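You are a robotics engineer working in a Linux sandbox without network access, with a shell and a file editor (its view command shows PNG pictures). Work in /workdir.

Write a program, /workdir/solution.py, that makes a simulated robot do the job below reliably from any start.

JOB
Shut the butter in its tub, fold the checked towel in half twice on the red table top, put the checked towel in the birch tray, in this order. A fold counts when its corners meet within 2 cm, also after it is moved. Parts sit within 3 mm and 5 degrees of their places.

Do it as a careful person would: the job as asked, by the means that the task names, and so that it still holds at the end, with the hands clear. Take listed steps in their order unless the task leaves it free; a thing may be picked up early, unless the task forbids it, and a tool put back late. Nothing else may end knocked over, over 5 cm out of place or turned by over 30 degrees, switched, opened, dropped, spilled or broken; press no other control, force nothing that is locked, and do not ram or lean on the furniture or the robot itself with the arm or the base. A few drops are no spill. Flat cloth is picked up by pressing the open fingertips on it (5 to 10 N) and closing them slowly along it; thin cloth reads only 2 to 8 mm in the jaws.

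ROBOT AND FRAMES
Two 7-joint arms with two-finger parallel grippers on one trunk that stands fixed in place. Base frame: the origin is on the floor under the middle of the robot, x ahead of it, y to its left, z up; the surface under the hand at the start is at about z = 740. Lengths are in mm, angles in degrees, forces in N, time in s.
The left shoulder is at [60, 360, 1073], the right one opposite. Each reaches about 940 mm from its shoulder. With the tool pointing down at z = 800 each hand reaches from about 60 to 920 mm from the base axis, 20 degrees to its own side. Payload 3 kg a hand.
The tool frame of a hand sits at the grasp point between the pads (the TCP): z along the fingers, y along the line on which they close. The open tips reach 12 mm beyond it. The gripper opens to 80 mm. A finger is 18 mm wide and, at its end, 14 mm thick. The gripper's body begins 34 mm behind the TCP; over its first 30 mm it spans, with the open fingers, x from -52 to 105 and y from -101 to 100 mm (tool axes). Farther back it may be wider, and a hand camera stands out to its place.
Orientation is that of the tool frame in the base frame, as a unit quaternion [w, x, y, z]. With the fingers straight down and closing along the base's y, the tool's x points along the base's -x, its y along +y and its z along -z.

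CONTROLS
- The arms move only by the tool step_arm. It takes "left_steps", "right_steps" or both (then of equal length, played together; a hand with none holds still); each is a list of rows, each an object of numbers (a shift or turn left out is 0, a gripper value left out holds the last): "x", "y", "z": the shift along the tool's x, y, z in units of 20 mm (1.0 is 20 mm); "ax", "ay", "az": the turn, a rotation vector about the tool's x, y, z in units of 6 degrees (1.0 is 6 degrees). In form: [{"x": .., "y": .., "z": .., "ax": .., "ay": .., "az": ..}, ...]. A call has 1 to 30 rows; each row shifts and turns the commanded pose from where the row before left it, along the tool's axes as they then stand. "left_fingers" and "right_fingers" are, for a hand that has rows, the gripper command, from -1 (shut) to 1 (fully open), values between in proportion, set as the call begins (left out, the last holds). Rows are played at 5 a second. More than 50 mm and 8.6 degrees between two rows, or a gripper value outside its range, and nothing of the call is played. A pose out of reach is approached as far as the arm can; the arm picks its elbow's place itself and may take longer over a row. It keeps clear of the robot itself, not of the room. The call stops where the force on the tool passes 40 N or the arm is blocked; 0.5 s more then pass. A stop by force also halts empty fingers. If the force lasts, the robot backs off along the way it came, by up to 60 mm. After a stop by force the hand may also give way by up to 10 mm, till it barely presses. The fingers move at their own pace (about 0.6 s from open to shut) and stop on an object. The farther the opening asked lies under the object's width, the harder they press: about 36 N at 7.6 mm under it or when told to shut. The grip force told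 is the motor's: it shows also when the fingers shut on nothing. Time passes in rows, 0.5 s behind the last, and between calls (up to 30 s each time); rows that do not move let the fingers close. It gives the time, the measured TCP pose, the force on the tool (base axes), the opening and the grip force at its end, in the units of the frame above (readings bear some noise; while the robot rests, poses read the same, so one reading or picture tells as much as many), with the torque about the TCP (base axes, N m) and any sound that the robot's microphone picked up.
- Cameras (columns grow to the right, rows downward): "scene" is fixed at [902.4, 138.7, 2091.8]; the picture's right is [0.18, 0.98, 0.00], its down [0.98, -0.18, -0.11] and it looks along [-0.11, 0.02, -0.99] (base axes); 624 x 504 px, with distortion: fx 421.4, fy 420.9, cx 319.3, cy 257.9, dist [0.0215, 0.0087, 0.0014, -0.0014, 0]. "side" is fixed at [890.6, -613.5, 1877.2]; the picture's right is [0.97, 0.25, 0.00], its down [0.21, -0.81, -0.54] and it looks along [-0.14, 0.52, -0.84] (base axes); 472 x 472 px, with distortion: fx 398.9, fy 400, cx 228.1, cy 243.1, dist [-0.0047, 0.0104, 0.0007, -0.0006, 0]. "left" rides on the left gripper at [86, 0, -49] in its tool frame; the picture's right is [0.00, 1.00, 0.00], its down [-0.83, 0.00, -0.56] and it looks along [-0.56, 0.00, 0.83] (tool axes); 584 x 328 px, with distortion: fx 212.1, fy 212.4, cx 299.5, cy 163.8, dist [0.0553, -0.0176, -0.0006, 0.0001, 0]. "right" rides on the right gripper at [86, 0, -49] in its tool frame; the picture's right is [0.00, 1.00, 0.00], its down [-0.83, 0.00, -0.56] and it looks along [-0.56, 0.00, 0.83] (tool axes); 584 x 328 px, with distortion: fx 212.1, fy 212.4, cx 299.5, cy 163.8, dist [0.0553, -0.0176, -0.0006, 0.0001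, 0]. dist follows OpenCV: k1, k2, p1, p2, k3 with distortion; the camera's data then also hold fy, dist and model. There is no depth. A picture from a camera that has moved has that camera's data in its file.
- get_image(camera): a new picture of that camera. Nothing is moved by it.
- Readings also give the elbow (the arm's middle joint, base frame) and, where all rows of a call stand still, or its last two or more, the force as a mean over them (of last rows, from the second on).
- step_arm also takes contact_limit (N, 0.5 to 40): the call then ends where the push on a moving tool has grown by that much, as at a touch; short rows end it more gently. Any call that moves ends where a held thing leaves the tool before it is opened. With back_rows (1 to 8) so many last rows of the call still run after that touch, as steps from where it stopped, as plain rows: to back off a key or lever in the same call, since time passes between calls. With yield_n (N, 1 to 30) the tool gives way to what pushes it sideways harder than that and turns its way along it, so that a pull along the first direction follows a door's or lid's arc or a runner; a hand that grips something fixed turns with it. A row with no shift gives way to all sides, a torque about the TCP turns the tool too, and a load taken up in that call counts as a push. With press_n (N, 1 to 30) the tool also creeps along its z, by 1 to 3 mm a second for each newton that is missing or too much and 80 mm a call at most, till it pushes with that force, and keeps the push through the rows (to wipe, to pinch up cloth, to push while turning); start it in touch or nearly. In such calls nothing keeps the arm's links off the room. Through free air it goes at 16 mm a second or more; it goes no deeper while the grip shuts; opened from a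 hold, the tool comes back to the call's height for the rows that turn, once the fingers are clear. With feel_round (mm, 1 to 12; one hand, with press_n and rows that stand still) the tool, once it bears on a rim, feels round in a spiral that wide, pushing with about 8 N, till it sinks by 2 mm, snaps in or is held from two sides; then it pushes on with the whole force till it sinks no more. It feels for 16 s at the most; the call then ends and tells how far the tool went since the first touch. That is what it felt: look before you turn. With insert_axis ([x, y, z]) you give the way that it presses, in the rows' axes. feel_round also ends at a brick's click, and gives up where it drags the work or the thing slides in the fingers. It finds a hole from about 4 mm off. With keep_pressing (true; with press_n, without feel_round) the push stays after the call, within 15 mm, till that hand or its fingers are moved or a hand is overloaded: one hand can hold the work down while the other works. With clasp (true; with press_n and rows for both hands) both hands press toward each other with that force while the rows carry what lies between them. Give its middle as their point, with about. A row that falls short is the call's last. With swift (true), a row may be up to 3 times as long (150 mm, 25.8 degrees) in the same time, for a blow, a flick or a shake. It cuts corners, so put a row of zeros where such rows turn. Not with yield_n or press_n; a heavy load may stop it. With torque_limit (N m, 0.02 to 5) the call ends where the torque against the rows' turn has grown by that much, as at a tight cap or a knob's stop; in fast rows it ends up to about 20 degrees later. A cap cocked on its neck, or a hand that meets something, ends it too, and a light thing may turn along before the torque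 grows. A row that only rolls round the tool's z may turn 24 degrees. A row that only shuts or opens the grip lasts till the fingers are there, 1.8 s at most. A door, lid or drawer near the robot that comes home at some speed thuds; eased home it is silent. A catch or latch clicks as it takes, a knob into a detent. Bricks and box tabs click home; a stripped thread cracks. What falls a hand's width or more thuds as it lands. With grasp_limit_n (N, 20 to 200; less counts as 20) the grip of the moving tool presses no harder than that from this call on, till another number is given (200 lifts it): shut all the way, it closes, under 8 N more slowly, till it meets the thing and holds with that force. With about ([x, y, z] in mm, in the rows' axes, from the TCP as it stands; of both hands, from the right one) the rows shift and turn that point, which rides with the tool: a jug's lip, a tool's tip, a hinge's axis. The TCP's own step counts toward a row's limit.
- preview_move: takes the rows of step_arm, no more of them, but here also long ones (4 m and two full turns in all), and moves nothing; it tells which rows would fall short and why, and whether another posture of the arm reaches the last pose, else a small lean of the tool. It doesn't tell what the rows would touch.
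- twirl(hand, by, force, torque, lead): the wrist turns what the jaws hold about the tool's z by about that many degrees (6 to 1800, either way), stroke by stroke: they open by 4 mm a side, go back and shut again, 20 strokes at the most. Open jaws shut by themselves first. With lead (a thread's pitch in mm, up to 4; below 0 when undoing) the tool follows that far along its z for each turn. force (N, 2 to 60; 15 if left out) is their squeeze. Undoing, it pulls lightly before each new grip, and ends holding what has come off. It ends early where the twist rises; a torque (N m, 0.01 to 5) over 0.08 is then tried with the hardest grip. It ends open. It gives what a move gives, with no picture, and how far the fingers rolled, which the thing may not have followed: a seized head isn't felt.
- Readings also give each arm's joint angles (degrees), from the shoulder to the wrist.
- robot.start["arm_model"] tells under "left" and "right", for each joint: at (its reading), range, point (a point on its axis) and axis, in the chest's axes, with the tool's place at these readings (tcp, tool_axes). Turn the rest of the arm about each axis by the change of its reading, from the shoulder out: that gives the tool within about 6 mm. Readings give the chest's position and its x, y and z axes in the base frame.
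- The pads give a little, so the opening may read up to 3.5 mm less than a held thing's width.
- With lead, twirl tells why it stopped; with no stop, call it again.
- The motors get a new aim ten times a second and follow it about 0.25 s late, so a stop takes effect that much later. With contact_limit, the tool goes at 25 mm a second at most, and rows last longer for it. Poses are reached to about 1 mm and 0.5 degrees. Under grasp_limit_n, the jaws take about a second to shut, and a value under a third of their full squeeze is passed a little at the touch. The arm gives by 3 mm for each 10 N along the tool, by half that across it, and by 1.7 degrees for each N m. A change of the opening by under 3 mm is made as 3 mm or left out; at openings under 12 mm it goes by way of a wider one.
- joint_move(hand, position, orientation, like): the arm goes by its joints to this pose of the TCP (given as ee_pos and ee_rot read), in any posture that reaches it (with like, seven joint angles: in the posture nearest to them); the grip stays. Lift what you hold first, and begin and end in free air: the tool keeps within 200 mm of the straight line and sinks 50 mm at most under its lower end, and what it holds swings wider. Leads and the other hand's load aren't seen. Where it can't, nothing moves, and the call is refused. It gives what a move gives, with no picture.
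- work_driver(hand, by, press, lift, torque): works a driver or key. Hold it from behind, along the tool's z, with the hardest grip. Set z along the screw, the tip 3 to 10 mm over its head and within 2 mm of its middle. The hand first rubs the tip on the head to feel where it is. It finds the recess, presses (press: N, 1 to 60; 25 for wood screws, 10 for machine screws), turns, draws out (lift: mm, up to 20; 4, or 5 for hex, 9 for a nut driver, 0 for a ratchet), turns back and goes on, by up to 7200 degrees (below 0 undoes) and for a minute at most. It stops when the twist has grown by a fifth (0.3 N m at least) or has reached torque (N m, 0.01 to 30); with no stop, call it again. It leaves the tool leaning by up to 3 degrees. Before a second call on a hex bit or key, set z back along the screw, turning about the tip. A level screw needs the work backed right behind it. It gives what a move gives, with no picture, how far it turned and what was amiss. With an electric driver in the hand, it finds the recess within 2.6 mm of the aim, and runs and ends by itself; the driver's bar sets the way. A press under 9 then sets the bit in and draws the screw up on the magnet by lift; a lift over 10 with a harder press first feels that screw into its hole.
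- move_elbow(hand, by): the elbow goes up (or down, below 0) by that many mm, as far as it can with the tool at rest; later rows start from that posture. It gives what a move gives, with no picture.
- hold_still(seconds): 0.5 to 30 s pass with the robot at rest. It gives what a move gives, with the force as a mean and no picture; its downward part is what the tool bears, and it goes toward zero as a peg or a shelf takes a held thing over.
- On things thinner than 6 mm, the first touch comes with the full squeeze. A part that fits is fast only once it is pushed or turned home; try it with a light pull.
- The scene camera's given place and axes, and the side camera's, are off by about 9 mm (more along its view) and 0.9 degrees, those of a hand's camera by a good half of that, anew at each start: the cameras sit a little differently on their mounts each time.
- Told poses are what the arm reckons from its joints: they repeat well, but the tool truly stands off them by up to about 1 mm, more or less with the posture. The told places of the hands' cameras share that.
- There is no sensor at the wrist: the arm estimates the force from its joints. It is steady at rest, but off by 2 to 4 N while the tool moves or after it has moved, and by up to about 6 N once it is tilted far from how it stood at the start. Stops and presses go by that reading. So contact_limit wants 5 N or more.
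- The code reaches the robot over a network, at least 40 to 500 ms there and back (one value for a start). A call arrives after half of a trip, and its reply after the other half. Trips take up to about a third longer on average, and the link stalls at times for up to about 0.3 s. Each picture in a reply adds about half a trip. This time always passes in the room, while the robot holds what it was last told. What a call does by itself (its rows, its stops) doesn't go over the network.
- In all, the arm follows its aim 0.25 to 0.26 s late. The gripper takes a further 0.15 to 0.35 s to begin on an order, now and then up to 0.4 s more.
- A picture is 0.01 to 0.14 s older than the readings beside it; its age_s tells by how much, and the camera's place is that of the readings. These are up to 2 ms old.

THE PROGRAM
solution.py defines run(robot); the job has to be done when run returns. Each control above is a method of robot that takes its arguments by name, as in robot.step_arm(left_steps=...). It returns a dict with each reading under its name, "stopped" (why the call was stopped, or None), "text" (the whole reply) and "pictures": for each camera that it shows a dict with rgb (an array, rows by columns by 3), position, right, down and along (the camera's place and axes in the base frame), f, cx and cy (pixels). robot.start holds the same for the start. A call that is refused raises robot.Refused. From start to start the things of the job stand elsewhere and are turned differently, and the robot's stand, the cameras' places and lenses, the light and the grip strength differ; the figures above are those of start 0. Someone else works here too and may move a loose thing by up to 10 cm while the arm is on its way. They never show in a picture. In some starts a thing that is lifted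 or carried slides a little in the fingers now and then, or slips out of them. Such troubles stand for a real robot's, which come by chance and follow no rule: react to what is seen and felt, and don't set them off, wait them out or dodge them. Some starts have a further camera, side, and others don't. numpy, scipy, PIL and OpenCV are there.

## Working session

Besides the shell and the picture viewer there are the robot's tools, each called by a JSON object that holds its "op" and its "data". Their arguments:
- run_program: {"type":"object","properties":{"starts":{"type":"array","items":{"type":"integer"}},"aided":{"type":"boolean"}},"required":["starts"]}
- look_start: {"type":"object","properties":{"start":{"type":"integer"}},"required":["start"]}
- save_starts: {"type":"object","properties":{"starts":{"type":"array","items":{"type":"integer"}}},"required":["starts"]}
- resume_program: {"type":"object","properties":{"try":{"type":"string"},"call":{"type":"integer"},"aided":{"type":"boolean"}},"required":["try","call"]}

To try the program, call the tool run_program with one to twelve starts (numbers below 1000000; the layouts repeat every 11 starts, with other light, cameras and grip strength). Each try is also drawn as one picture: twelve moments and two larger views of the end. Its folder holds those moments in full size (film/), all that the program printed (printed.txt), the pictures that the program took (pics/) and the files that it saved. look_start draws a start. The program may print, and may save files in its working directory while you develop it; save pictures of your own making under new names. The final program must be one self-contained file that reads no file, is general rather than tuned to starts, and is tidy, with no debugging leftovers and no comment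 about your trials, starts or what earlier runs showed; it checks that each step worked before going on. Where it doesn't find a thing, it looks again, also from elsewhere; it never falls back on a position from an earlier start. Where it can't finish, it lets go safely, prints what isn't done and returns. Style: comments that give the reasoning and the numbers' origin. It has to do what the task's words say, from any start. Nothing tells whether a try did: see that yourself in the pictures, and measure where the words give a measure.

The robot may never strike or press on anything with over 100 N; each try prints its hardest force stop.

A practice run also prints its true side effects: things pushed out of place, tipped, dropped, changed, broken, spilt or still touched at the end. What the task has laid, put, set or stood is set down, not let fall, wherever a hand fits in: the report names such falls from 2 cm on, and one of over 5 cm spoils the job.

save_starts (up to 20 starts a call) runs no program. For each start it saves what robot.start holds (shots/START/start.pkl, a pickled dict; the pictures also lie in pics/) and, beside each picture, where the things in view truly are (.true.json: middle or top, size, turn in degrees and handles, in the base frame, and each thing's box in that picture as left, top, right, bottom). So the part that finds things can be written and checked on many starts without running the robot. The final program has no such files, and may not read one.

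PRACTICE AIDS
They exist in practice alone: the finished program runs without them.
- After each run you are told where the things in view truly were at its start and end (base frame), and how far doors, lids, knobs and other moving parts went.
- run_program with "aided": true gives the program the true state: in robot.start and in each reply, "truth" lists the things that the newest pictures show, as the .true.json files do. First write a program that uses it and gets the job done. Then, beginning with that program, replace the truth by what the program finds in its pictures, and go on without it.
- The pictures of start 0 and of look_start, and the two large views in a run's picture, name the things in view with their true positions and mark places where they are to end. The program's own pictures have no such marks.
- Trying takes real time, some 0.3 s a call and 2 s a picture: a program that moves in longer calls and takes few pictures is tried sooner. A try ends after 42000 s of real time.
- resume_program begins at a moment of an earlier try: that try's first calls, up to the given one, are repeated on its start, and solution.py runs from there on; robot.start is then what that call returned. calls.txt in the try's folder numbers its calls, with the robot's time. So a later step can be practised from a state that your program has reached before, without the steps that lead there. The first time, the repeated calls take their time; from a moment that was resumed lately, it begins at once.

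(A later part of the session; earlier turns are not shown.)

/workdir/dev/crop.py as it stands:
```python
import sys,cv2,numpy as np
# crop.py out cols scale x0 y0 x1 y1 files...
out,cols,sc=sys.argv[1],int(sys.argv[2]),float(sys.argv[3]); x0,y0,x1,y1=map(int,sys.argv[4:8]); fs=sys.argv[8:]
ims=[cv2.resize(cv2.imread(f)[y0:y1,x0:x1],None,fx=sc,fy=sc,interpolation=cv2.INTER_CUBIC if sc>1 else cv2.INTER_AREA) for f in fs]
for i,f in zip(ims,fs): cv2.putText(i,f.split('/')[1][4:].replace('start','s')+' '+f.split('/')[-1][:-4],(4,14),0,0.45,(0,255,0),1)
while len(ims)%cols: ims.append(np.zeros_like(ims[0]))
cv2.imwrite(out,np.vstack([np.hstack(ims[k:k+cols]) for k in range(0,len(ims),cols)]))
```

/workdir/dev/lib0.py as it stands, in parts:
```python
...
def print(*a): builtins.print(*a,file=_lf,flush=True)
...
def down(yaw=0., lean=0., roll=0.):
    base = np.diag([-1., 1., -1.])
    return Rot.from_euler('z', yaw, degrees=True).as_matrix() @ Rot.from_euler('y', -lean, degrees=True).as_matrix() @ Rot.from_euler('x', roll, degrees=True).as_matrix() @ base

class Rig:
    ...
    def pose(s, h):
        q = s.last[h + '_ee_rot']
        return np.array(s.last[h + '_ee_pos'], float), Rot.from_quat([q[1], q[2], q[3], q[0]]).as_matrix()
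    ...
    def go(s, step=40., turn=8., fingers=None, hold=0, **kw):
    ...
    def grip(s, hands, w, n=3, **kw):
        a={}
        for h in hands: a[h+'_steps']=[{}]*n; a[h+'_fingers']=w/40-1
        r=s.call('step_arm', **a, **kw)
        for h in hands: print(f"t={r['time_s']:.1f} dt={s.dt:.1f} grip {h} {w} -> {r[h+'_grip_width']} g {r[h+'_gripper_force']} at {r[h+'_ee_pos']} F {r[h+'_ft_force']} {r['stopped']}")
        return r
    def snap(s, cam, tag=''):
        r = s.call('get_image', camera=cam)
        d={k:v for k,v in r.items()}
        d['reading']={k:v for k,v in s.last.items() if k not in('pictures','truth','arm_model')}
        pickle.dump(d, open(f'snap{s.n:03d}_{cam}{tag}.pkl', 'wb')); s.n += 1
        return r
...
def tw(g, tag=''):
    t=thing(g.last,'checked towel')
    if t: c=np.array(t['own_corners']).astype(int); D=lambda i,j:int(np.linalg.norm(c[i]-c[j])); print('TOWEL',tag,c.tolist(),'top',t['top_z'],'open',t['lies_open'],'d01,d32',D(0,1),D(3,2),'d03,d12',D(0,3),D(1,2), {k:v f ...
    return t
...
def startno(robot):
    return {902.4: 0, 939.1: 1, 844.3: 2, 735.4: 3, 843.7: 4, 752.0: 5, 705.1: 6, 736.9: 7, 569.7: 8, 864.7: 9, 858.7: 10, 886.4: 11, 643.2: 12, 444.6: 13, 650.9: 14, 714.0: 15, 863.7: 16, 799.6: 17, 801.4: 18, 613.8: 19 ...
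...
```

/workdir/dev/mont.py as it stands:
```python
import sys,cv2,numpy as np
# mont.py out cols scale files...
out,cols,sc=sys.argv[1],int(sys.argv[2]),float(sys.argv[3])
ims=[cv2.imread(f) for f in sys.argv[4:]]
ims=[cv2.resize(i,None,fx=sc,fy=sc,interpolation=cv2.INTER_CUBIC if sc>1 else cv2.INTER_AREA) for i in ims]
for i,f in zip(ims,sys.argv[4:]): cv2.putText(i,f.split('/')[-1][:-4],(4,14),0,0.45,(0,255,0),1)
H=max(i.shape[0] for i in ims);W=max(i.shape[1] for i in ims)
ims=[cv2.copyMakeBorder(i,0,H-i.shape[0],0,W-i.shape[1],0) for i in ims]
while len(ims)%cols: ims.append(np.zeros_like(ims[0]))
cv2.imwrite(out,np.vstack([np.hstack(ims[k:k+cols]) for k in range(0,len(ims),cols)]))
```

{"op": "run_program", "data": {"starts": [10,5,4,9,15,16], "aided": true}}

```text
start 10: the program ran to its end; ended at 24 s after 15 calls; force stops 0; side effects: none; picture: runs/005_start10/film.png
truly, at the start (base frame, mm): butter tub middle [851.0, 370.0, 770.0], turned -109.0 degrees; fluted butter pat middle [590.0, 354.0, 766.0], turned -101.0 degrees; butter tub lid middle [724.0, 372.0, 759.0], turned -87.0 degrees; checked towel middle [780.0, -5.0, 742.0], its own corners [[631.0, -233.0, 741.0], [929.0, -232.0, 741.0], [933.0, 224.0, 741.0], [625.0, 224.0, 741.0]], 98% lying open; red table top top [820.0, -55.0, 740.0], turned -90.0 degrees; birch tray top [769.0, -416.0, 745.0], turned -88.0 degrees; round butter board middle [590.0, 354.0, 744.0], turned -101.0 degrees; birch tray middle [769.0, -416.0, 754.0], turned -88.0 degrees
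truly, at the end (base frame, mm): butter tub middle [851.0, 370.0, 770.0], turned -109.0 degrees; fluted butter pat middle [590.0, 354.0, 766.0], turned -101.0 degrees; butter tub lid middle [724.0, 372.0, 759.0], turned -87.0 degrees; checked towel middle [725.0, -3.0, 742.0], its own corners [[742.0, -231.0, 744.0], [784.0, -230.0, 741.0], [780.0, 226.0, 741.0], [743.0, 223.0, 747.0]], 46% lying open; red table top top [820.0, -55.0, 740.0], turned -90.0 degrees; birch tray top [769.0, -416.0, 745.0], turned -88.0 degrees; birch tray middle [769.0, -416.0, 754.0], turned -88.0 degrees; round butter board middle [590.0, 354.0, 744.0], turned -101.0 degrees

start 5: the program ran to its end; ended at 26 s after 15 calls; force stops 0; side effects: none; picture: runs/005_start5/film.png
truly, at the start (base frame, mm): butter tub middle [843.0, 362.0, 770.0], turned -118.0 degrees; fluted butter pat middle [591.0, 373.0, 766.0], turned -88.0 degrees; butter tub lid middle [710.0, 330.0, 759.0], turned -90.0 degrees; checked towel middle [780.0, -5.0, 742.0], its own corners [[631.0, -233.0, 741.0], [929.0, -232.0, 741.0], [933.0, 224.0, 741.0], [625.0, 224.0, 741.0]], 98% lying open; red table top top [820.0, -55.0, 740.0], turned -90.0 degrees; birch tray top [699.0, -407.0, 745.0], turned -93.0 degrees; round butter board middle [591.0, 373.0, 744.0], turned -88.0 degrees; birch tray middle [699.0, -407.0, 754.0], turned -93.0 degrees
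truly, at the end (base frame, mm): butter tub middle [843.0, 362.0, 770.0], turned -118.0 degrees; fluted butter pat middle [591.0, 373.0, 766.0], turned -88.0 degrees; butter tub lid middle [710.0, 330.0, 759.0], turned -90.0 degrees; checked towel middle [714.0, -4.0, 743.0], its own corners [[706.0, -230.0, 744.0], [765.0, -232.0, 741.0], [778.0, 222.0, 741.0], [712.0, 223.0, 744.0]], 43% lying open; red table top top [820.0, -55.0, 740.0], turned -90.0 degrees; birch tray top [699.0, -407.0, 745.0], turned -93.0 degrees; birch tray middle [699.0, -407.0, 754.0], turned -93.0 degrees; round butter board middle [591.0, 373.0, 744.0], turned -88.0 degrees

start 4: the program ran to its end; ended at 36 s after 18 calls; force stops 0; side effects: none; picture: runs/005_start4/film.png
truly, at the start (base frame, mm): butter tub middle [853.0, 336.0, 770.0], turned -69.0 degrees; fluted butter pat middle [583.0, 374.0, 766.0], turned -94.0 degrees; butter tub lid middle [711.0, 365.0, 759.0], turned -83.0 degrees; checked towel middle [780.0, -5.0, 742.0], its own corners [[631.0, -233.0, 741.0], [929.0, -232.0, 741.0], [933.0, 224.0, 741.0], [625.0, 224.0, 741.0]], 98% lying open; red table top top [820.0, -55.0, 740.0], turned -90.0 degrees; birch tray top [728.0, -390.0, 745.0], turned -76.0 degrees; round butter board middle [583.0, 374.0, 744.0], turned -94.0 degrees; birch tray middle [728.0, -390.0, 754.0], turned -76.0 degrees
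truly, at the end (base frame, mm): butter tub middle [853.0, 336.0, 770.0], turned -69.0 degrees; fluted butter pat middle [583.0, 374.0, 766.0], turned -94.0 degrees; butter tub lid middle [711.0, 365.0, 759.0], turned -83.0 degrees; checked towel middle [755.0, -6.0, 745.0], its own corners [[778.0, -199.0, 744.0], [810.0, -228.0, 741.0], [798.0, 227.0, 741.0], [775.0, 153.0, 749.0]], 44% lying open; red table top top [820.0, -55.0, 740.0], turned -90.0 degrees; birch tray top [728.0, -390.0, 745.0], turned -76.0 degrees; birch tray middle [728.0, -390.0, 754.0], turned -76.0 degrees; round butter board middle [583.0, 374.0, 744.0], turned -94.0 degrees

start 9: the program ran to its end; ended at 29 s after 15 calls; force stops 0; side effects: none; picture: runs/005_start9/film.png
truly, at the start (base frame, mm): butter tub middle [830.0, 351.0, 770.0], turned -97.0 degrees; fluted butter pat middle [599.0, 314.0, 766.0], turned -98.0 degrees; butter tub lid middle [710.0, 330.0, 759.0], turned -90.0 degrees; checked towel middle [780.0, -5.0, 742.0], its own corners [[631.0, -233.0, 741.0], [929.0, -232.0, 741.0], [933.0, 224.0, 741.0], [625.0, 224.0, 741.0]], 98% lying open; red table top top [820.0, -55.0, 740.0], turned -90.0 degrees; birch tray top [769.0, -420.0, 745.0], turned -89.0 degrees
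truly, at the end (base frame, mm): butter tub middle [830.0, 351.0, 770.0], turned -97.0 degrees; fluted butter pat middle [599.0, 314.0, 766.0], turned -98.0 degrees; butter tub lid middle [710.0, 330.0, 759.0], turned -90.0 degrees; checked towel middle [723.0, -3.0, 742.0], its own corners [[752.0, -232.0, 745.0], [788.0, -228.0, 741.0], [783.0, 226.0, 741.0], [753.0, 221.0, 745.0]], 47% lying open; red table top top [820.0, -55.0, 740.0], turned -90.0 degrees; birch tray top [769.0, -420.0, 745.0], turned -89.0 degrees; birch tray middle [769.0, -420.0, 754.0], turned -89.0 degrees; round butter board middle [599.0, 314.0, 744.0], turned -98.0 degrees

start 15: the program ran to its end; ended at 33 s after 18 calls; force stops 0; side effects: none; picture: runs/005_start15/film.png
truly, at the start (base frame, mm): butter tub middle [853.0, 336.0, 770.0], turned -69.0 degrees; fluted butter pat middle [583.0, 374.0, 766.0], turned -94.0 degrees; butter tub lid middle [711.0, 365.0, 759.0], turned -83.0 degrees; checked towel middle [780.0, -5.0, 742.0], its own corners [[631.0, -233.0, 741.0], [929.0, -232.0, 741.0], [933.0, 224.0, 741.0], [625.0, 224.0, 741.0]], 98% lying open; red table top top [820.0, -55.0, 740.0], turned -90.0 degrees; birch tray top [728.0, -390.0, 745.0], turned -76.0 degrees; round butter board middle [583.0, 374.0, 744.0], turned -94.0 degrees; birch tray middle [728.0, -390.0, 754.0], turned -76.0 degrees
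truly, at the end (base frame, mm): butter tub middle [853.0, 336.0, 770.0], turned -69.0 degrees; fluted butter pat middle [583.0, 374.0, 766.0], turned -94.0 degrees; butter tub lid middle [711.0, 365.0, 759.0], turned -83.0 degrees; checked towel middle [734.0, -21.0, 744.0], its own corners [[734.0, -233.0, 746.0], [778.0, -250.0, 741.0], [797.0, 201.0, 741.0], [726.0, 181.0, 744.0]], 39% lying open; red table top top [820.0, -55.0, 740.0], turned -90.0 degrees; birch tray top [728.0, -390.0, 745.0], turned -76.0 degrees; birch tray middle [728.0, -390.0, 754.0], turned -76.0 degrees; round butter board middle [583.0, 374.0, 744.0], turned -94.0 degrees

start 16: the program ran to its end; ended at 14 s after 11 calls; force stops 0; side effects: none; picture: runs/005_start16/film.png
truly, at the start (base frame, mm): butter tub middle [843.0, 362.0, 770.0], turned -118.0 degrees; fluted butter pat middle [591.0, 373.0, 766.0], turned -88.0 degrees; butter tub lid middle [710.0, 330.0, 759.0], turned -90.0 degrees; checked towel middle [780.0, -5.0, 742.0], its own corners [[631.0, -233.0, 741.0], [929.0, -232.0, 741.0], [933.0, 224.0, 741.0], [625.0, 224.0, 741.0]], 98% lying open; red table top top [820.0, -55.0, 740.0], turned -90.0 degrees; birch tray top [699.0, -407.0, 745.0], turned -93.0 degrees; round butter board middle [591.0, 373.0, 744.0], turned -88.0 degrees; birch tray middle [699.0, -407.0, 754.0], turned -93.0 degrees
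truly, at the end (base frame, mm): butter tub middle [843.0, 362.0, 770.0], turned -118.0 degrees; fluted butter pat middle [591.0, 373.0, 766.0], turned -88.0 degrees; butter tub lid middle [710.0, 330.0, 759.0], turned -90.0 degrees; checked towel middle [643.0, -4.0, 740.0], its own corners [[490.0, -232.0, 730.0], [803.0, -229.0, 741.0], [798.0, 226.0, 741.0], [484.0, 223.0, 730.0]], 100% lying open; red table top top [820.0, -55.0, 740.0], turned -90.0 degrees; birch tray top [699.0, -407.0, 745.0], turned -93.0 degrees; round butter board middle [591.0, 373.0, 744.0], turned -88.0 degrees; birch tray middle [699.0, -407.0, 754.0], turned -93.0 degrees
```

```bash
cd /workdir; for d in runs/005*; do echo $d; grep -E "VARI|TOWEL|STOP|-> .* 0 ->|grip .* 0 ->" $d/log.txt | cut -c1-170; done
```

```text
runs/005_start10
VARIANT (90, 60, 44, 14)
t=12.6 dt=77.9 grip left 0 -> 2.9 g 9.1 at [669.7, 209.5, 754.0] F [0.3, 1.3, 6.7] None
t=12.6 dt=77.9 grip right 0 -> 2.9 g 9.0 at [675.5, -219.6, 753.7] F [-2.2, -0.5, 7.1] None
TOWEL pinched [[659, -233, 740], [925, -230, 741], [920, 227, 741], [653, 223, 741]] top 760.0 open 0.89 d01,d32 266 267 d03,d12 456 457 {}
TOWEL lifted [[669, -233, 744], [925, -230, 741], [920, 227, 741], [660, 224, 744]] top 782.0 open 0.87 d01,d32 256 260 d03,d12 457 457 {}
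TOWEL dragged [[532, -233, 748], [790, -229, 741], [787, 225, 741], [526, 224, 748]] top 787.0 open 0.85 d01,d32 258 261 d03,d12 457 454 {}
TOWEL laid [[737, -231, 744], [783, -230, 741], [779, 226, 741], [736, 224, 744]] top 773.0 open 0.45 d01,d32 46 43 d03,d12 455 456 {}
TOWEL opened [[739, -230, 744], [784, -229, 741], [780, 226, 741], [740, 221, 744]] top 759.0 open 0.45 d01,d32 45 40 d03,d12 451 455 {}
TOWEL end [[742, -231, 744], [784, -230, 741], [780, 226, 741], [743, 223, 747]] top 749.0 open 0.46 d01,d32 42 37 d03,d12 454 456 {}
runs/005_start15
VARIANT (135, 60, 42, 42)
t=8.3 dt=41.6 grip left 0 -> 2.2 g 22.5 at [667.7, 181.7, 754.8] F [-0.4, 1.7, 7.3] None
TOWEL  [[620, -225, 741], [929, -226, 741], [935, 227, 741], [646, 203, 741]] top 760.0 open 0.98 d01,d32 309 289 d03,d12 428 453 {}
t=18.0 dt=89.0 grip right 0 -> 3.4 g 3.8 at [663.1, -182.7, 754.1] F [-2.8, -2.2, 7.2] None
TOWEL pinched [[641, -205, 741], [913, -243, 741], [928, 199, 741], [639, 184, 741]] top 770.0 open 0.92 d01,d32 274 289 d03,d12 389 442 {}
TOWEL lifted [[655, -228, 741], [911, -244, 741], [927, 198, 741], [648, 179, 741]] top 779.0 open 0.91 d01,d32 256 279 d03,d12 407 442 {}
TOWEL dragged [[525, -225, 741], [778, -251, 741], [796, 198, 741], [512, 179, 741]] top 780.0 open 0.91 d01,d32 254 284 d03,d12 404 449 {}
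TOWEL laid [[733, -212, 743], [779, -250, 741], [797, 201, 741], [727, 182, 744]] top 766.0 open 0.38 d01,d32 59 72 d03,d12 394 451 {}
TOWEL opened [[734, -233, 746], [778, -250, 741], [797, 201, 741], [726, 181, 744]] top 764.0 open 0.39 d01,d32 47 73 d03,d12 414 451 {}
TOWEL end [[734, -233, 746], [778, -250, 741], [797, 201, 741], [726, 181, 744]] top 764.0 open 0.39 d01,d32 47 73 d03,d12 414 451 {}
runs/005_start16
VARIANT None
TOWEL dragged [[490, -232, 730], [804, -229, 741], [799, 226, 741], [483, 223, 734]] top 749.0 open 0.99 d01,d32 314 316 d03,d12 455 455 {}
runs/005_start4
VARIANT (0, 60, 10, 44)
t=12.1 dt=85.5 grip left 0 -> 2.8 g 7.2 at [636.2, 180.1, 753.8] F [-0.8, 1.5, 6.9] None
TOWEL  [[602, -208, 741], [918, -228, 741], [940, 227, 741], [627, 196, 740]] top 759.0 open 0.97 d01,d32 316 314 d03,d12 404 455 {}
t=21.6 dt=78.2 grip right 0 -> 6.4 g 12.1 at [612.7, -164.0, 756.1] F [-2.7, -1.9, 6.8] None
TOWEL pinched [[601, -182, 741], [911, -232, 741], [929, 222, 741], [625, 166, 741]] top 767.0 open 0.91 d01,d32 314 309 d03,d12 348 454 {}
TOWEL lifted [[599, -178, 748], [908, -235, 741], [926, 220, 741], [626, 152, 749]] top 784.0 open 0.91 d01,d32 314 307 d03,d12 331 455 {}
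TOWEL dragged [[489, -177, 750], [797, -232, 741], [796, 226, 741], [492, 152, 749]] top 785.0 open 0.9 d01,d32 313 312 d03,d12 329 458 {}
TOWEL laid [[783, -178, 752], [810, -229, 741], [800, 225, 741], [779, 150, 742]] top 775.0 open 0.43 d01,d32 58 77 d03,d12 328 454 {}
TOWEL opened [[779, -198, 744], [810, -228, 741], [798, 227, 741], [772, 160, 748]] top 779.0 open 0.44 d01,d32 43 72 d03,d12 358 455 {}
TOWEL end [[778, -199, 744], [810, -228, 741], [798, 227, 741], [775, 153, 749]] top 779.0 open 0.44 d01,d32 43 77 d03,d12 352 455 {}
runs/005_start5
VARIANT (90, 80, 50, 14)
t=12.6 dt=80.3 grip left 0 -> 14.8 g 27.8 at [676.2, 209.6, 753.7] F [-0.5, -1.7, 5.9] None
t=12.6 dt=80.3 grip right 0 -> 4.5 g 3.4 at [682.3, -219.0, 754.2] F [-0.8, 1.1, 6.8] None
TOWEL pinched [[650, -233, 741], [921, -227, 741], [910, 230, 741], [659, 224, 741]] top 760.0 open 0.87 d01,d32 271 251 d03,d12 457 457 {}
TOWEL lifted [[649, -232, 741], [917, -228, 741], [910, 229, 741], [661, 222, 741]] top 782.0 open 0.87 d01,d32 268 249 d03,d12 454 457 {}
TOWEL dragged [[523, -224, 741], [776, -232, 741], [779, 222, 741], [528, 221, 744]] top 786.0 open 0.8 d01,d32 253 251 d03,d12 445 454 {}
TOWEL laid [[700, -228, 745], [764, -231, 741], [778, 222, 741], [719, 224, 744]] top 773.0 open 0.43 d01,d32 64 59 d03,d12 452 453 {}
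TOWEL opened [[703, -228, 744], [765, -232, 741], [778, 222, 741], [715, 221, 744]] top 764.0 open 0.43 d01,d32 62 63 d03,d12 449 454 {}
TOWEL end [[706, -230, 744], [765, -232, 741], [778, 222, 741], [712, 223, 744]] top 760.0 open 0.43 d01,d32 59 66 d03,d12 453 454 {}
runs/005_start9
VARIANT (90, 60, 20, 14)
t=14.2 dt=78.1 grip left 0 -> 2.4 g 21.5 at [646.0, 209.3, 753.8] F [1.2, 0.3, 5.5] None
t=14.2 dt=78.1 grip right 0 -> 3.2 g 4.8 at [651.0, -218.8, 753.7] F [-3.0, 1.2, 7.4] None
TOWEL pinched [[651, -230, 741], [924, -228, 741], [917, 229, 741], [646, 219, 744]] top 761.0 open 0.95 d01,d32 273 271 d03,d12 449 457 {}
TOWEL lifted [[651, -231, 765], [924, -228, 741], [917, 229, 741], [644, 219, 767]] top 784.0 open 0.94 d01,d32 274 274 d03,d12 450 457 {}
TOWEL dragged [[511, -229, 767], [787, -228, 741], [784, 226, 741], [510, 220, 769]] top 786.0 open 0.97 d01,d32 277 275 d03,d12 449 454 {}
TOWEL laid [[775, -231, 754], [788, -228, 741], [782, 227, 741], [775, 219, 755]] top 772.0 open 0.47 d01,d32 18 17 d03,d12 450 455 {}
TOWEL opened [[752, -232, 745], [788, -228, 741], [783, 226, 741], [753, 221, 745]] top 757.0 open 0.47 d01,d32 36 30 d03,d12 453 454 {}
TOWEL end [[752, -232, 745], [788, -228, 741], [783, 226, 741], [753, 221, 745]] top 757.0 open 0.47 d01,d32 36 30 d03,d12 453 454 {}
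```

```bash
cd /workdir; F=""; for s in 10 9; do P=runs/005_start$s/pics; F="$F $(ls $P/*_left.png | sort | tail -n 3)"; done; P=runs/005_start16/pics; F="$F $(ls $P/*_left.png | sort | tail -n 2) $(ls $P/*_right.png | sort | tail -n 1)"; python3 dev/crop.py dev/m.png 3 1.1 100 60 500 328 $F
```

```text
(no output)
```

View /workdir/dev/m.png

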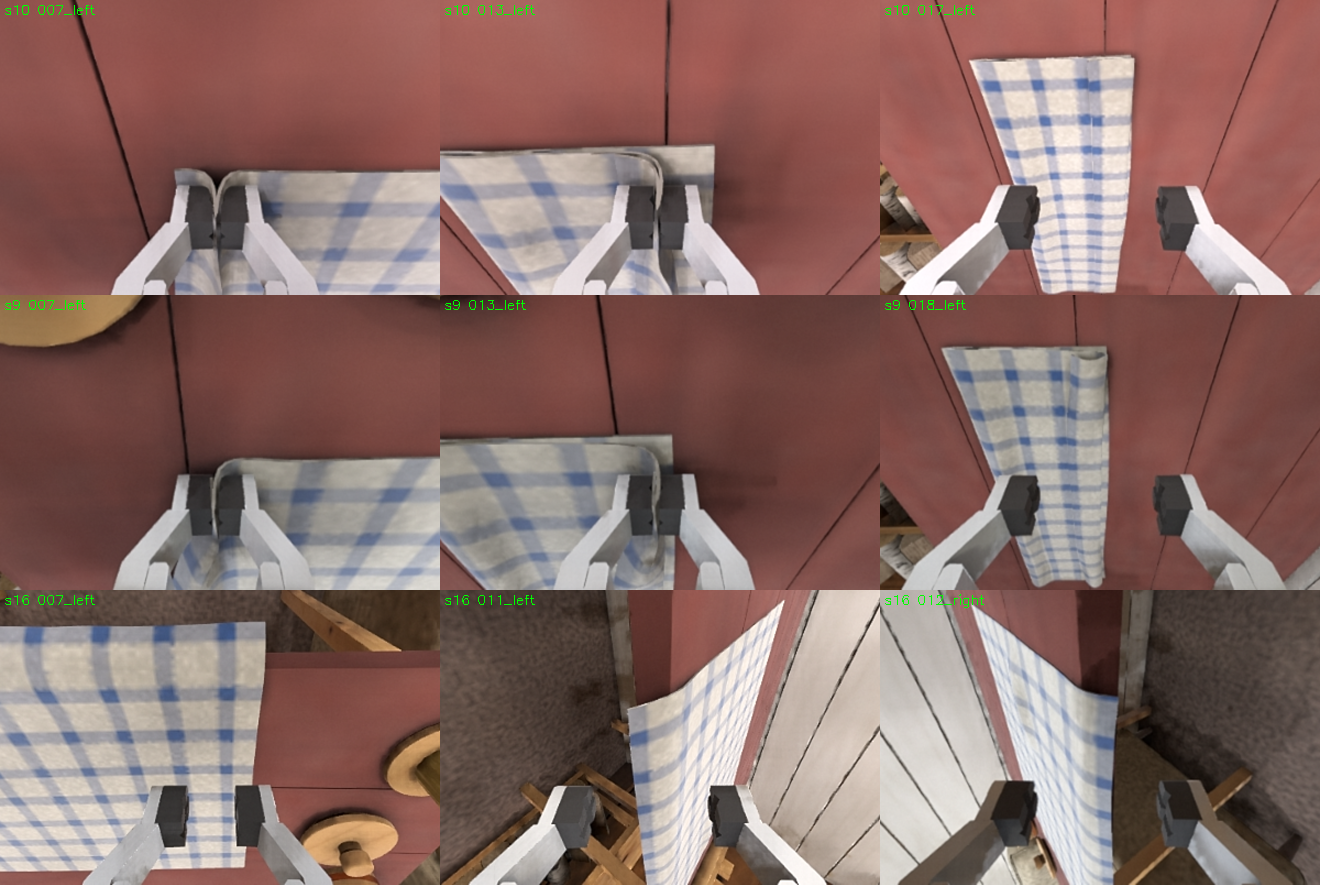

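```bash
cd /workdir; tail -5 runs/005_start16/log.txt; cat >> dev/lib0.py <<'EOF'
def ori(a,s): return down(0,a)@Rot.from_euler('z',90*s,degrees=True).as_matrix()
def tip(p,R): return (np.array(p,float)-12*R[:,2],R)
def jl(g): print('J',g.last['left_joint angles'],g.last['right_joint angles'],g.last['left_elbow'])
EOF
cat > dev/e5.py <<'EOF'
def run(robot):
    g=Rig(robot)
    A,E,yy,over={10:(55,0,135,26),5:(70,0,135,26),4:(85,0,135,26),9:(70,-15,180,32)}[startno(robot)]
    print('VARIANT',A,E,yy,over)
    L=np.array([680,150,0.]); R=np.array([686,-158,0.]); D=628-515+over+2
    g.go(left=(L+Z*850,ori(0,1)), right=(R+Z*850,ori(0,-1)),fingers=10)
    g.go(left=(L+Z*757), right=(R+Z*757),step=30)
    g.grip(B,10,n=3,press_n=5)
    z=g.pose('left')[0][2]
    g.go(left=L+Z*z-(D-2)*X, right=R+Z*z-(D+2)*X,step=15,press_n=5)
    t=tw(g,'dragged')
    g.go(left=L+Z*800-D*X, right=R+Z*800-D*X)
    t=tw(g,'dragged'); c=np.array(t['own_corners']); ym=c[:,1].mean()
    def both(pts): return dict(left=[tip([x,ym+yy,z],ori(a,1)) for x,z,a in pts],right=[tip([x,ym-yy,z],ori(a,-1)) for x,z,a in pts])
    g.go(**both([(470,780,A),(470,738,A)]),fingers=60);jl(g)
    g.go(**both([(510,738,A)]),step=15);jl(g)
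    g.snap('left')
    g.grip(B,0,n=4);tw(g,'gripped')
    g.snap('left')
    g.go(**both([(495,765,A)]),step=15);t=tw(g,'lifted')
    g.snap('left')
    c=np.array(t['own_corners']); far=c[1:3,0].mean()
    depth=over-5
    xe=far-depth-5; x0=495
    pts=[((x0+xe)/2-(xe-x0)/2*np.cos(a),765-10*a/np.pi+85*np.sin(a),A+(E-A)*min(1,a/np.pi*1.6)) for a in np.linspace(0,np.pi,11)[1:]]
    g.go(**both(pts),step=25);jl(g)
    tw(g,'laid');g.snap('left')
    g.grip(B,70,n=4)
    tw(g,'opened');g.snap('left')
    g.go(**both([(xe-10,870,0)]),step=25)
    tw(g,'end');g.snap('left');g.snap('right')
EOF
cat dev/lib0.py dev/e5.py > solution.py
```

```text
TOWEL dragged [[490, -232, 730], [804, -229, 741], [799, 226, 741], [483, 223, 734]] top 749.0 open 0.99 d01,d32 314 316 d03,d12 455 455 {}
t=9.7 dt=11.7 left at [533.9 191.  826.8] err [-1.1  1.  -3.2] 0.3 F [-0.6, -1.0, 0.2] w 20.1 g 0.2 
t=9.7 dt=11.7 right at [ 539.5 -199.   827.3] err [-1.5 -1.  -2.7] 0.3 F [-1.1, 0.6, 0.0] w 20.1 g 0.1 
t=13.7 dt=12.0 left at [450.2 205.  770.3] err [-0.7  0.   0.9] 0.3 F [-0.8, -1.4, 2.3] w 50.2 g 0.0 
t=13.7 dt=12.0 right at [ 451.3 -213.3  769.8] err [0.4 0.7 0.4] 0.4 F [-1.8, 0.7, 1.4] w 50.2 g 0.0 
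```

{"op": "run_program", "data": {"starts": [10,5,4,9], "aided": true}}

```text
start 10: the program ran to its end; ended at 27 s after 19 calls; force stops 0; side effects: none; picture: runs/006_start10/film.png
truly, at the start (base frame, mm): butter tub middle [851.0, 370.0, 770.0], turned -109.0 degrees; fluted butter pat middle [590.0, 354.0, 766.0], turned -101.0 degrees; butter tub lid middle [724.0, 372.0, 759.0], turned -87.0 degrees; checked towel middle [780.0, -5.0, 742.0], its own corners [[631.0, -233.0, 741.0], [929.0, -232.0, 741.0], [933.0, 224.0, 741.0], [625.0, 224.0, 741.0]], 98% lying open; red table top top [820.0, -55.0, 740.0], turned -90.0 degrees; birch tray top [769.0, -416.0, 745.0], turned -88.0 degrees; round butter board middle [590.0, 354.0, 744.0], turned -101.0 degrees; birch tray middle [769.0, -416.0, 754.0], turned -88.0 degrees
truly, at the end (base frame, mm): butter tub middle [851.0, 370.0, 770.0], turned -109.0 degrees; fluted butter pat middle [590.0, 354.0, 766.0], turned -101.0 degrees; butter tub lid middle [724.0, 372.0, 759.0], turned -87.0 degrees; checked towel middle [714.0, -4.0, 742.0], its own corners [[789.0, -228.0, 743.0], [788.0, -227.0, 741.0], [789.0, 228.0, 741.0], [723.0, 97.0, 743.0]], 51% lying open; red table top top [820.0, -55.0, 740.0], turned -90.0 degrees; birch tray top [769.0, -416.0, 745.0], turned -88.0 degrees; round butter board middle [590.0, 354.0, 744.0], turned -101.0 degrees; birch tray middle [769.0, -416.0, 754.0], turned -88.0 degrees

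start 5: the program ran to its end; ended at 30 s after 19 calls; force stops 0; side effects: none; picture: runs/006_start5/film.png
truly, at the start (base frame, mm): butter tub middle [843.0, 362.0, 770.0], turned -118.0 degrees; fluted butter pat middle [591.0, 373.0, 766.0], turned -88.0 degrees; butter tub lid middle [710.0, 330.0, 759.0], turned -90.0 degrees; checked towel middle [780.0, -5.0, 742.0], its own corners [[631.0, -233.0, 741.0], [929.0, -232.0, 741.0], [933.0, 224.0, 741.0], [625.0, 224.0, 741.0]], 98% lying open; red table top top [820.0, -55.0, 740.0], turned -90.0 degrees; birch tray top [699.0, -407.0, 745.0], turned -93.0 degrees; round butter board middle [591.0, 373.0, 744.0], turned -88.0 degrees; birch tray middle [699.0, -407.0, 754.0], turned -93.0 degrees
truly, at the end (base frame, mm): butter tub middle [843.0, 362.0, 770.0], turned -118.0 degrees; fluted butter pat middle [591.0, 373.0, 766.0], turned -88.0 degrees; butter tub lid middle [710.0, 330.0, 759.0], turned -90.0 degrees; checked towel middle [712.0, -5.0, 743.0], its own corners [[788.0, -230.0, 743.0], [788.0, -227.0, 741.0], [783.0, 227.0, 741.0], [706.0, 87.0, 743.0]], 51% lying open; red table top top [820.0, -55.0, 740.0], turned -90.0 degrees; birch tray top [699.0, -407.0, 745.0], turned -93.0 degrees; birch tray middle [699.0, -407.0, 754.0], turned -93.0 degrees; round butter board middle [591.0, 373.0, 744.0], turned -88.0 degrees

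start 4: the program ran to its end; ended at 32 s after 19 calls; force stops 0; side effects: checked towel is still touched; picture: runs/006_start4/film.png
truly, at the start (base frame, mm): butter tub middle [853.0, 336.0, 770.0], turned -69.0 degrees; fluted butter pat middle [583.0, 374.0, 766.0], turned -94.0 degrees; butter tub lid middle [711.0, 365.0, 759.0], turned -83.0 degrees; checked towel middle [780.0, -5.0, 742.0], its own corners [[631.0, -233.0, 741.0], [929.0, -232.0, 741.0], [933.0, 224.0, 741.0], [625.0, 224.0, 741.0]], 98% lying open; red table top top [820.0, -55.0, 740.0], turned -90.0 degrees; birch tray top [728.0, -390.0, 745.0], turned -76.0 degrees; round butter board middle [583.0, 374.0, 744.0], turned -94.0 degrees; birch tray middle [728.0, -390.0, 754.0], turned -76.0 degrees
truly, at the end (base frame, mm): butter tub middle [853.0, 336.0, 770.0], turned -69.0 degrees; fluted butter pat middle [583.0, 374.0, 766.0], turned -94.0 degrees; butter tub lid middle [711.0, 365.0, 759.0], turned -83.0 degrees; checked towel middle [705.0, 5.0, 763.0], its own corners [[803.0, -187.0, 742.0], [789.0, -220.0, 741.0], [788.0, 231.0, 741.0], [679.0, 120.0, 843.0]], 49% lying open; red table top top [820.0, -55.0, 740.0], turned -90.0 degrees; birch tray top [728.0, -390.0, 745.0], turned -76.0 degrees; birch tray middle [728.0, -390.0, 754.0], turned -76.0 degrees; round butter board middle [583.0, 374.0, 744.0], turned -94.0 degrees

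start 9: the program ran to its end; ended at 31 s after 19 calls; force stops 0; side effects: none; picture: runs/006_start9/film.png
truly, at the start (base frame, mm): butter tub middle [830.0, 351.0, 770.0], turned -97.0 degrees; fluted butter pat middle [599.0, 314.0, 766.0], turned -98.0 degrees; butter tub lid middle [710.0, 330.0, 759.0], turned -90.0 degrees; checked towel middle [780.0, -5.0, 742.0], its own corners [[631.0, -233.0, 741.0], [929.0, -232.0, 741.0], [933.0, 224.0, 741.0], [625.0, 224.0, 741.0]], 98% lying open; red table top top [820.0, -55.0, 740.0], turned -90.0 degrees; birch tray top [769.0, -420.0, 745.0], turned -89.0 degrees
truly, at the end (base frame, mm): butter tub middle [830.0, 351.0, 770.0], turned -97.0 degrees; fluted butter pat middle [599.0, 314.0, 766.0], turned -98.0 degrees; butter tub lid middle [710.0, 330.0, 759.0], turned -90.0 degrees; checked towel middle [711.0, -2.0, 743.0], its own corners [[789.0, -232.0, 743.0], [785.0, -224.0, 741.0], [776.0, 226.0, 741.0], [791.0, 224.0, 741.0]], 51% lying open; red table top top [820.0, -55.0, 740.0], turned -90.0 degrees; birch tray top [769.0, -420.0, 745.0], turned -89.0 degrees; round butter board middle [599.0, 314.0, 744.0], turned -98.0 degrees; birch tray middle [769.0, -420.0, 754.0], turned -89.0 degrees
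```

```bash
cd /workdir; for d in runs/006*; do echo $d; grep -E "VARI|TOWEL|STOP|^J|grip .* 0 ->" $d/log.txt | cut -c1-150; done
```

```text
runs/006_start10
VARIANT 55 0 135 26
TOWEL dragged [[490, -232, 739], [808, -228, 741], [805, 224, 741], [489, 223, 737]] top 745.0 open 1.0 d01,d32 318 316 d03,d12 455 452 {}
TOWEL dragged [[492, -232, 731], [807, -228, 741], [805, 224, 741], [489, 224, 735]] top 746.0 open 1.0 d01,d32 315 316 d03,d12 456 452 {}
J [18.3, 31.0, 17.2, 144.5, -140.1, 56.0, 77.5] [11.3, 31.8, 22.7, 145.5, -141.6, 57.8, 75.2] [271.2, 263.9, 1303.0]
J [16.3, 32.8, 15.5, 138.9, -142.4, 51.3, 74.9] [9.6, 33.7, 21.0, 140.0, -143.4, 54.4, 73.2] [282.0, 272.0, 1296.0]
t=17.1 dt=30.8 grip left 0 -> 2.0 g 41.6 at [499.2, 131.6, 747.6] F [2.8, 2.1, 3.7] None
t=17.1 dt=30.8 grip right 0 -> 1.8 g 41.6 at [500.6, -137.8, 748.2] F [-4.5, 0.8, 11.2] None
TOWEL gripped [[490, -229, 742], [807, -228, 741], [802, 225, 741], [486, 220, 740]] top 752.0 open 1.0 d01,d32 317 316 d03,d12 449 453 {}
TOWEL lifted [[475, -229, 752], [792, -226, 741], [788, 224, 741], [470, 216, 742]] top 773.0 open 0.99 d01,d32 317 318 d03,d12 445 450 {}
J [-0.1, 61.7, 25.5, 73.1, -29.2, 51.3, -58.2] [-2.7, 62.0, 28.2, 74.0, -32.4, 51.4, -57.2] [374.0, 325.1, 1158.0]
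TOWEL laid [[786, -227, 759], [788, -227, 741], [789, 228, 741], [733, 107, 753]] top 777.0 open 0.49 d01,d32 18 133 d03,d12 338 455 {}
TOWEL opened [[789, -228, 743], [788, -227, 741], [789, 228, 741], [706, 109, 757]] top 780.0 open 0.51 d01,d32 2 145 d03,d12 347 455 {}
TOWEL end [[789, -228, 743], [788, -227, 741], [789, 228, 741], [723, 97, 743]] top 769.0 open 0.51 d01,d32 2 146 d03,d12 331 455 {}
runs/006_start4
VARIANT 85 0 135 26
TOWEL dragged [[490, -232, 738], [808, -227, 741], [803, 224, 741], [487, 223, 737]] top 745.0 open 1.0 d01,d32 318 316 d03,d12 455 451 {}
TOWEL dragged [[492, -232, 732], [808, -227, 741], [803, 224, 741], [488, 223, 734]] top 746.0 open 1.0 d01,d32 316 315 d03,d12 455 451 {}
J [34.2, 46.1, 11.6, 144.1, -137.3, 97.6, 90.3] [29.8, 46.7, 14.5, 144.7, -139.2, 99.7, 89.1] [285.1, 187.0, 1234.1]
J [32.5, 46.3, 9.0, 139.8, -140.6, 93.3, 88.5] [28.4, 46.6, 11.4, 140.5, -143.1, 95.1, 87.4] [292.9, 196.0, 1233.1]
t=20.0 dt=27.6 grip left 0 -> 2.0 g 29.6 at [498.2, 132.2, 741.2] F [2.2, -2.8, 7.4] None
t=20.0 dt=27.6 grip right 0 -> 1.8 g 29.8 at [497.9, -137.9, 741.4] F [-5.0, 1.4, 8.6] None
TOWEL gripped [[491, -231, 736], [808, -227, 741], [803, 224, 741], [486, 222, 738]] top 746.0 open 1.0 d01,d32 317 317 d03,d12 453 451 {}
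TOWEL lifted [[474, -227, 737], [792, -225, 741], [785, 226, 741], [468, 214, 732]] top 764.0 open 1.0 d01,d32 318 317 d03,d12 441 451 {}
J [1.3, 60.9, 23.2, 73.7, -26.5, 50.5, -59.5] [0.0, 61.1, 24.5, 73.8, -27.8, 51.1, -59.2] [371.8, 320.0, 1160.9]
TOWEL laid [[785, -226, 760], [788, -226, 741], [786, 229, 741], [718, 114, 743]] top 778.0 open 0.49 d01,d32 19 133 d03,d12 346 455 {}
TOWEL opened [[788, -229, 743], [788, -226, 741], [784, 228, 741], [690, 117, 743]] top 778.0 open 0.51 d01,d32 3 145 d03,d12 359 454 {}
TOWEL end [[803, -187, 742], [789, -220, 741], [788, 231, 741], [682, 119, 841]] top 890.0 open 0.49 d01,d32 35 183 d03,d12 343 451 {}
runs/006_start5
VARIANT 70 0 135 26
TOWEL dragged [[491, -234, 740], [809, -228, 741], [804, 224, 741], [487, 223, 737]] top 746.0 open 1.0 d01,d32 318 317 d03,d12 457 452 {}
TOWEL dragged [[492, -234, 735], [809, -228, 741], [804, 224, 741], [488, 223, 734]] top 746.0 open 1.0 d01,d32 317 316 d03,d12 457 452 {}
J [26.7, 36.9, 14.6, 146.0, -139.8, 77.1, 84.6] [22.5, 37.0, 16.8, 147.3, -142.2, 78.3, 83.5] [277.0, 226.9, 1277.8]
J [24.8, 37.7, 12.2, 141.5, -143.4, 73.0, 82.4] [20.9, 38.0, 14.7, 142.4, -145.2, 74.7, 81.8] [286.0, 236.0, 1274.0]
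t=18.9 dt=26.7 grip left 0 -> 2.5 g 31.0 at [498.2, 131.4, 744.1] F [-0.6, -0.8, 3.4] None
t=18.9 dt=26.7 grip right 0 -> 2.0 g 30.7 at [498.8, -138.3, 744.7] F [-0.3, 4.2, 8.2] None
TOWEL gripped [[491, -233, 738], [808, -228, 741], [804, 224, 741], [487, 222, 740]] top 748.0 open 1.0 d01,d32 317 317 d03,d12 455 452 {}
TOWEL lifted [[474, -230, 744], [792, -226, 741], [786, 225, 741], [468, 217, 741]] top 770.0 open 1.0 d01,d32 318 318 d03,d12 447 451 {}
J [0.4, 61.0, 24.5, 73.9, -27.7, 50.5, -59.0] [-0.7, 61.2, 25.4, 74.2, -29.1, 50.8, -58.5] [372.9, 322.9, 1159.9]
TOWEL laid [[784, -228, 761], [788, -227, 741], [783, 227, 741], [730, 96, 753]] top 777.0 open 0.49 d01,d32 20 141 d03,d12 328 454 {}
TOWEL opened [[788, -230, 743], [788, -227, 741], [783, 227, 741], [692, 101, 758]] top 778.0 open 0.51 d01,d32 3 156 d03,d12 344 454 {}
TOWEL end [[788, -230, 743], [788, -227, 741], [783, 227, 741], [706, 87, 743]] top 775.0 open 0.51 d01,d32 3 159 d03,d12 327 454 {}
runs/006_start9
VARIANT 70 -15 180 32
TOWEL dragged [[488, -233, 730], [803, -227, 741], [799, 224, 741], [485, 225, 730]] top 745.0 open 1.0 d01,d32 315 314 d03,d12 458 451 {}
TOWEL dragged [[489, -233, 728], [802, -227, 741], [799, 224, 741], [484, 225, 731]] top 746.0 open 1.0 d01,d32 313 315 d03,d12 458 451 {}
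J [36.8, 35.0, 1.5, 149.6, -142.6, 74.4, 92.3] [25.7, 35.3, 9.3, 151.0, -146.4, 78.1, 88.9] [258.0, 209.0, 1284.3]
J [34.5, 35.9, -0.7, 144.8, -146.3, 70.3, 90.8] [23.8, 36.2, 7.3, 145.6, -149.1, 73.5, 87.0] [267.9, 218.0, 1280.9]
t=18.7 dt=26.0 grip left 0 -> 2.4 g 21.6 at [498.9, 177.7, 746.5] F [-0.8, -3.1, 11.4] None
t=18.7 dt=26.0 grip right 0 -> 3.2 g 21.6 at [498.2, -182.5, 744.2] F [-4.8, 1.7, 6.1] None
TOWEL gripped [[485, -232, 744], [802, -227, 741], [798, 225, 741], [482, 223, 748]] top 753.0 open 1.0 d01,d32 317 316 d03,d12 455 452 {}
TOWEL lifted [[471, -231, 765], [787, -225, 741], [780, 227, 741], [465, 221, 763]] top 771.0 open 1.0 d01,d32 316 315 d03,d12 452 452 {}
J [-3.9, 68.8, 31.0, 59.3, -26.6, 73.0, -66.0] [2.0, 66.1, 19.8, 59.7, -16.0, 71.5, -70.2] [381.9, 340.1, 1121.1]
TOWEL laid [[772, -229, 776], [785, -224, 741], [776, 226, 741], [774, 220, 775]] top 782.0 open 0.48 d01,d32 37 34 d03,d12 449 450 {}
TOWEL opened [[789, -231, 744], [785, -224, 741], [776, 226, 741], [791, 222, 749]] top 760.0 open 0.51 d01,d32 8 17 d03,d12 453 450 {}
TOWEL end [[789, -232, 743], [785, -224, 741], [776, 226, 741], [791, 224, 741]] top 760.0 open 0.51 d01,d32 9 15 d03,d12 456 450 {}
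```

```bash
cd /workdir; for d in runs/005* runs/006*; do python3 - $d <<'EOF'
import sys,re,os
d=sys.argv[1]; seen={}
for l in open(d+'/log.txt'):
    m=re.match(r't=([\d.]+) dt=([\d.]+)',l)
    if m: seen[m[1]]=float(m[2])
print(d,round(sum(seen.values())),list(seen.items()) if d.endswith('6_start9') else '')
EOF
done; cat runs/006_start9/calls.txt | tr '\n' ';'; ls -l --time-style=full-iso runs/006_start*/film.png
```

```text
runs/005_start10 236 
runs/005_start15 360 
runs/005_start16 94 
runs/005_start4 402 
runs/005_start5 260 
runs/005_start9 267 
runs/006_start10 305 
runs/006_start4 342 
runs/006_start5 317 
runs/006_start9 325 [('4.2', 16.8), ('5.7', 7.5), ('7.0', 17.1), ('9.7', 38.0), ('10.8', 14.2), ('14.8', 16.3), ('16.2', 6.4), ('18.7', 26.0), ('20.3', 19.9), ('26.3', 112.1), ('28.8', 33.9), ('30.8', 16.8)]
1 4.2 s step_arm;2 5.7 s step_arm;3 7.0 s step_arm;4 9.7 s step_arm;5 10.8 s step_arm;6 14.8 s step_arm;7 16.2 s step_arm;8 16.4 s get_image;9 18.7 s step_arm;10 19.0 s get_image;11 20.3 s step_arm;12 20.4 s get_image;13 26.3 s step_arm;14 26.4 s get_image;15 28.8 s step_arm;16 29.0 s get_image;17 30.8 s step_arm;18 30.9 s get_image;19 31.2 s get_image;-rw-r--r-- 1 agent agent 1108943 1970-01-01 00:00:00.000000000 +0000 runs/006_start10/film.png
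-rw-r--r-- 1 agent agent 1099542 1970-01-01 00:00:00.000000000 +0000 runs/006_start4/film.png
-rw-r--r-- 1 agent agent 1005536 1970-01-01 00:00:00.000000000 +0000 runs/006_start5/film.png
-rw-r--r-- 1 agent agent 1056171 1970-01-01 00:00:00.000000000 +0000 runs/006_start9/film.png
```

```bash
cd /workdir; python3 dev/mont.py dev/m.png 3 0.75 $(ls runs/006_start9/pics/*_left.png | tail -n 6)
```

```text
(no output)
```

View /workdir/dev/m.png

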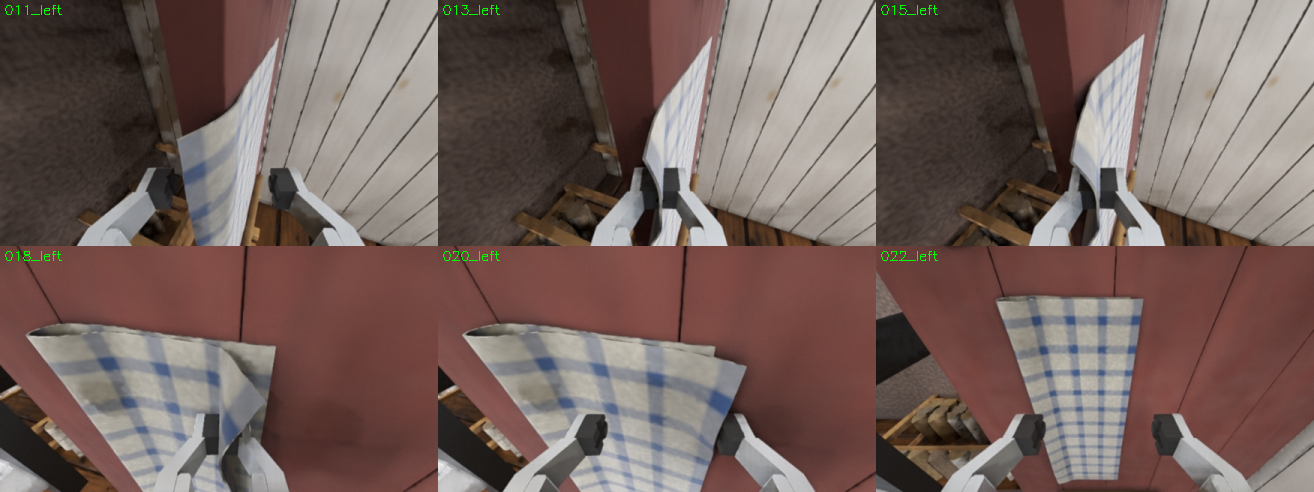

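```bash
cd /workdir; cat >> dev/lib0.py <<'EOF'
def rz(a): return Rot.from_euler('z',a,degrees=True).as_matrix()
def slide(g,h,p0,yaw0,p1,yaw1,w=80,press=4,z=762):
    p0=np.array([*p0[:2],0.]);p1=np.array([*p1[:2],0.])
    g.go(**{h:[(p0+Z*850,down(yaw0)),p0+Z*z]},fingers=w)
    g.grip([h],w,n=4,press_n=press)
    zz=g.pose(h)[0][2]
    g.go(**{h:(p1+Z*zz,down(yaw1))},step=15,turn=6,press_n=press)
    tw(g,'slid')
    g.go(**{h:p1+Z*880})
    return tw(g,'up')
EOF
cat > dev/e6.py <<'EOF'
def run(robot):
    g=Rig(robot)
    g.go(left=([550,330,950],down(-60)))
    t=tw(g); c=np.array(t['own_corners'])
    slide(g,'right',[712,-2],0,[715,-2],90)
    g.snap('right');g.snap('scene')
EOF
cat dev/lib0.py dev/e6.py > solution.py
```

```text
(no output)
```

{"op": "resume_program", "data": {"try": "runs/006_start9", "call": 19, "aided": true}}

```text
start 9: the program ran to its end; ended at 45 s after 7 calls; force stops 0; side effects: none; picture: runs/007_start9/film.png
truly, at the start (base frame, mm): butter tub middle [830.0, 351.0, 770.0], turned -97.0 degrees; fluted butter pat middle [599.0, 314.0, 766.0], turned -98.0 degrees; butter tub lid middle [710.0, 330.0, 759.0], turned -90.0 degrees; checked towel middle [780.0, -5.0, 742.0], its own corners [[631.0, -233.0, 741.0], [929.0, -232.0, 741.0], [933.0, 224.0, 741.0], [625.0, 224.0, 741.0]], 98% lying open; red table top top [820.0, -55.0, 740.0], turned -90.0 degrees; birch tray top [769.0, -420.0, 745.0], turned -89.0 degrees
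truly, at the end (base frame, mm): butter tub middle [830.0, 351.0, 770.0], turned -97.0 degrees; fluted butter pat middle [599.0, 314.0, 766.0], turned -98.0 degrees; butter tub lid middle [710.0, 330.0, 759.0], turned -90.0 degrees; checked towel middle [715.0, -6.0, 743.0], its own corners [[952.0, 43.0, 743.0], [945.0, 38.0, 741.0], [500.0, 87.0, 741.0], [505.0, 101.0, 741.0]], 51% lying open; red table top top [820.0, -55.0, 740.0], turned -90.0 degrees; birch tray top [769.0, -420.0, 745.0], turned -89.0 degrees; round butter board middle [599.0, 314.0, 744.0], turned -98.0 degrees; birch tray middle [769.0, -420.0, 754.0], turned -89.0 degrees
```

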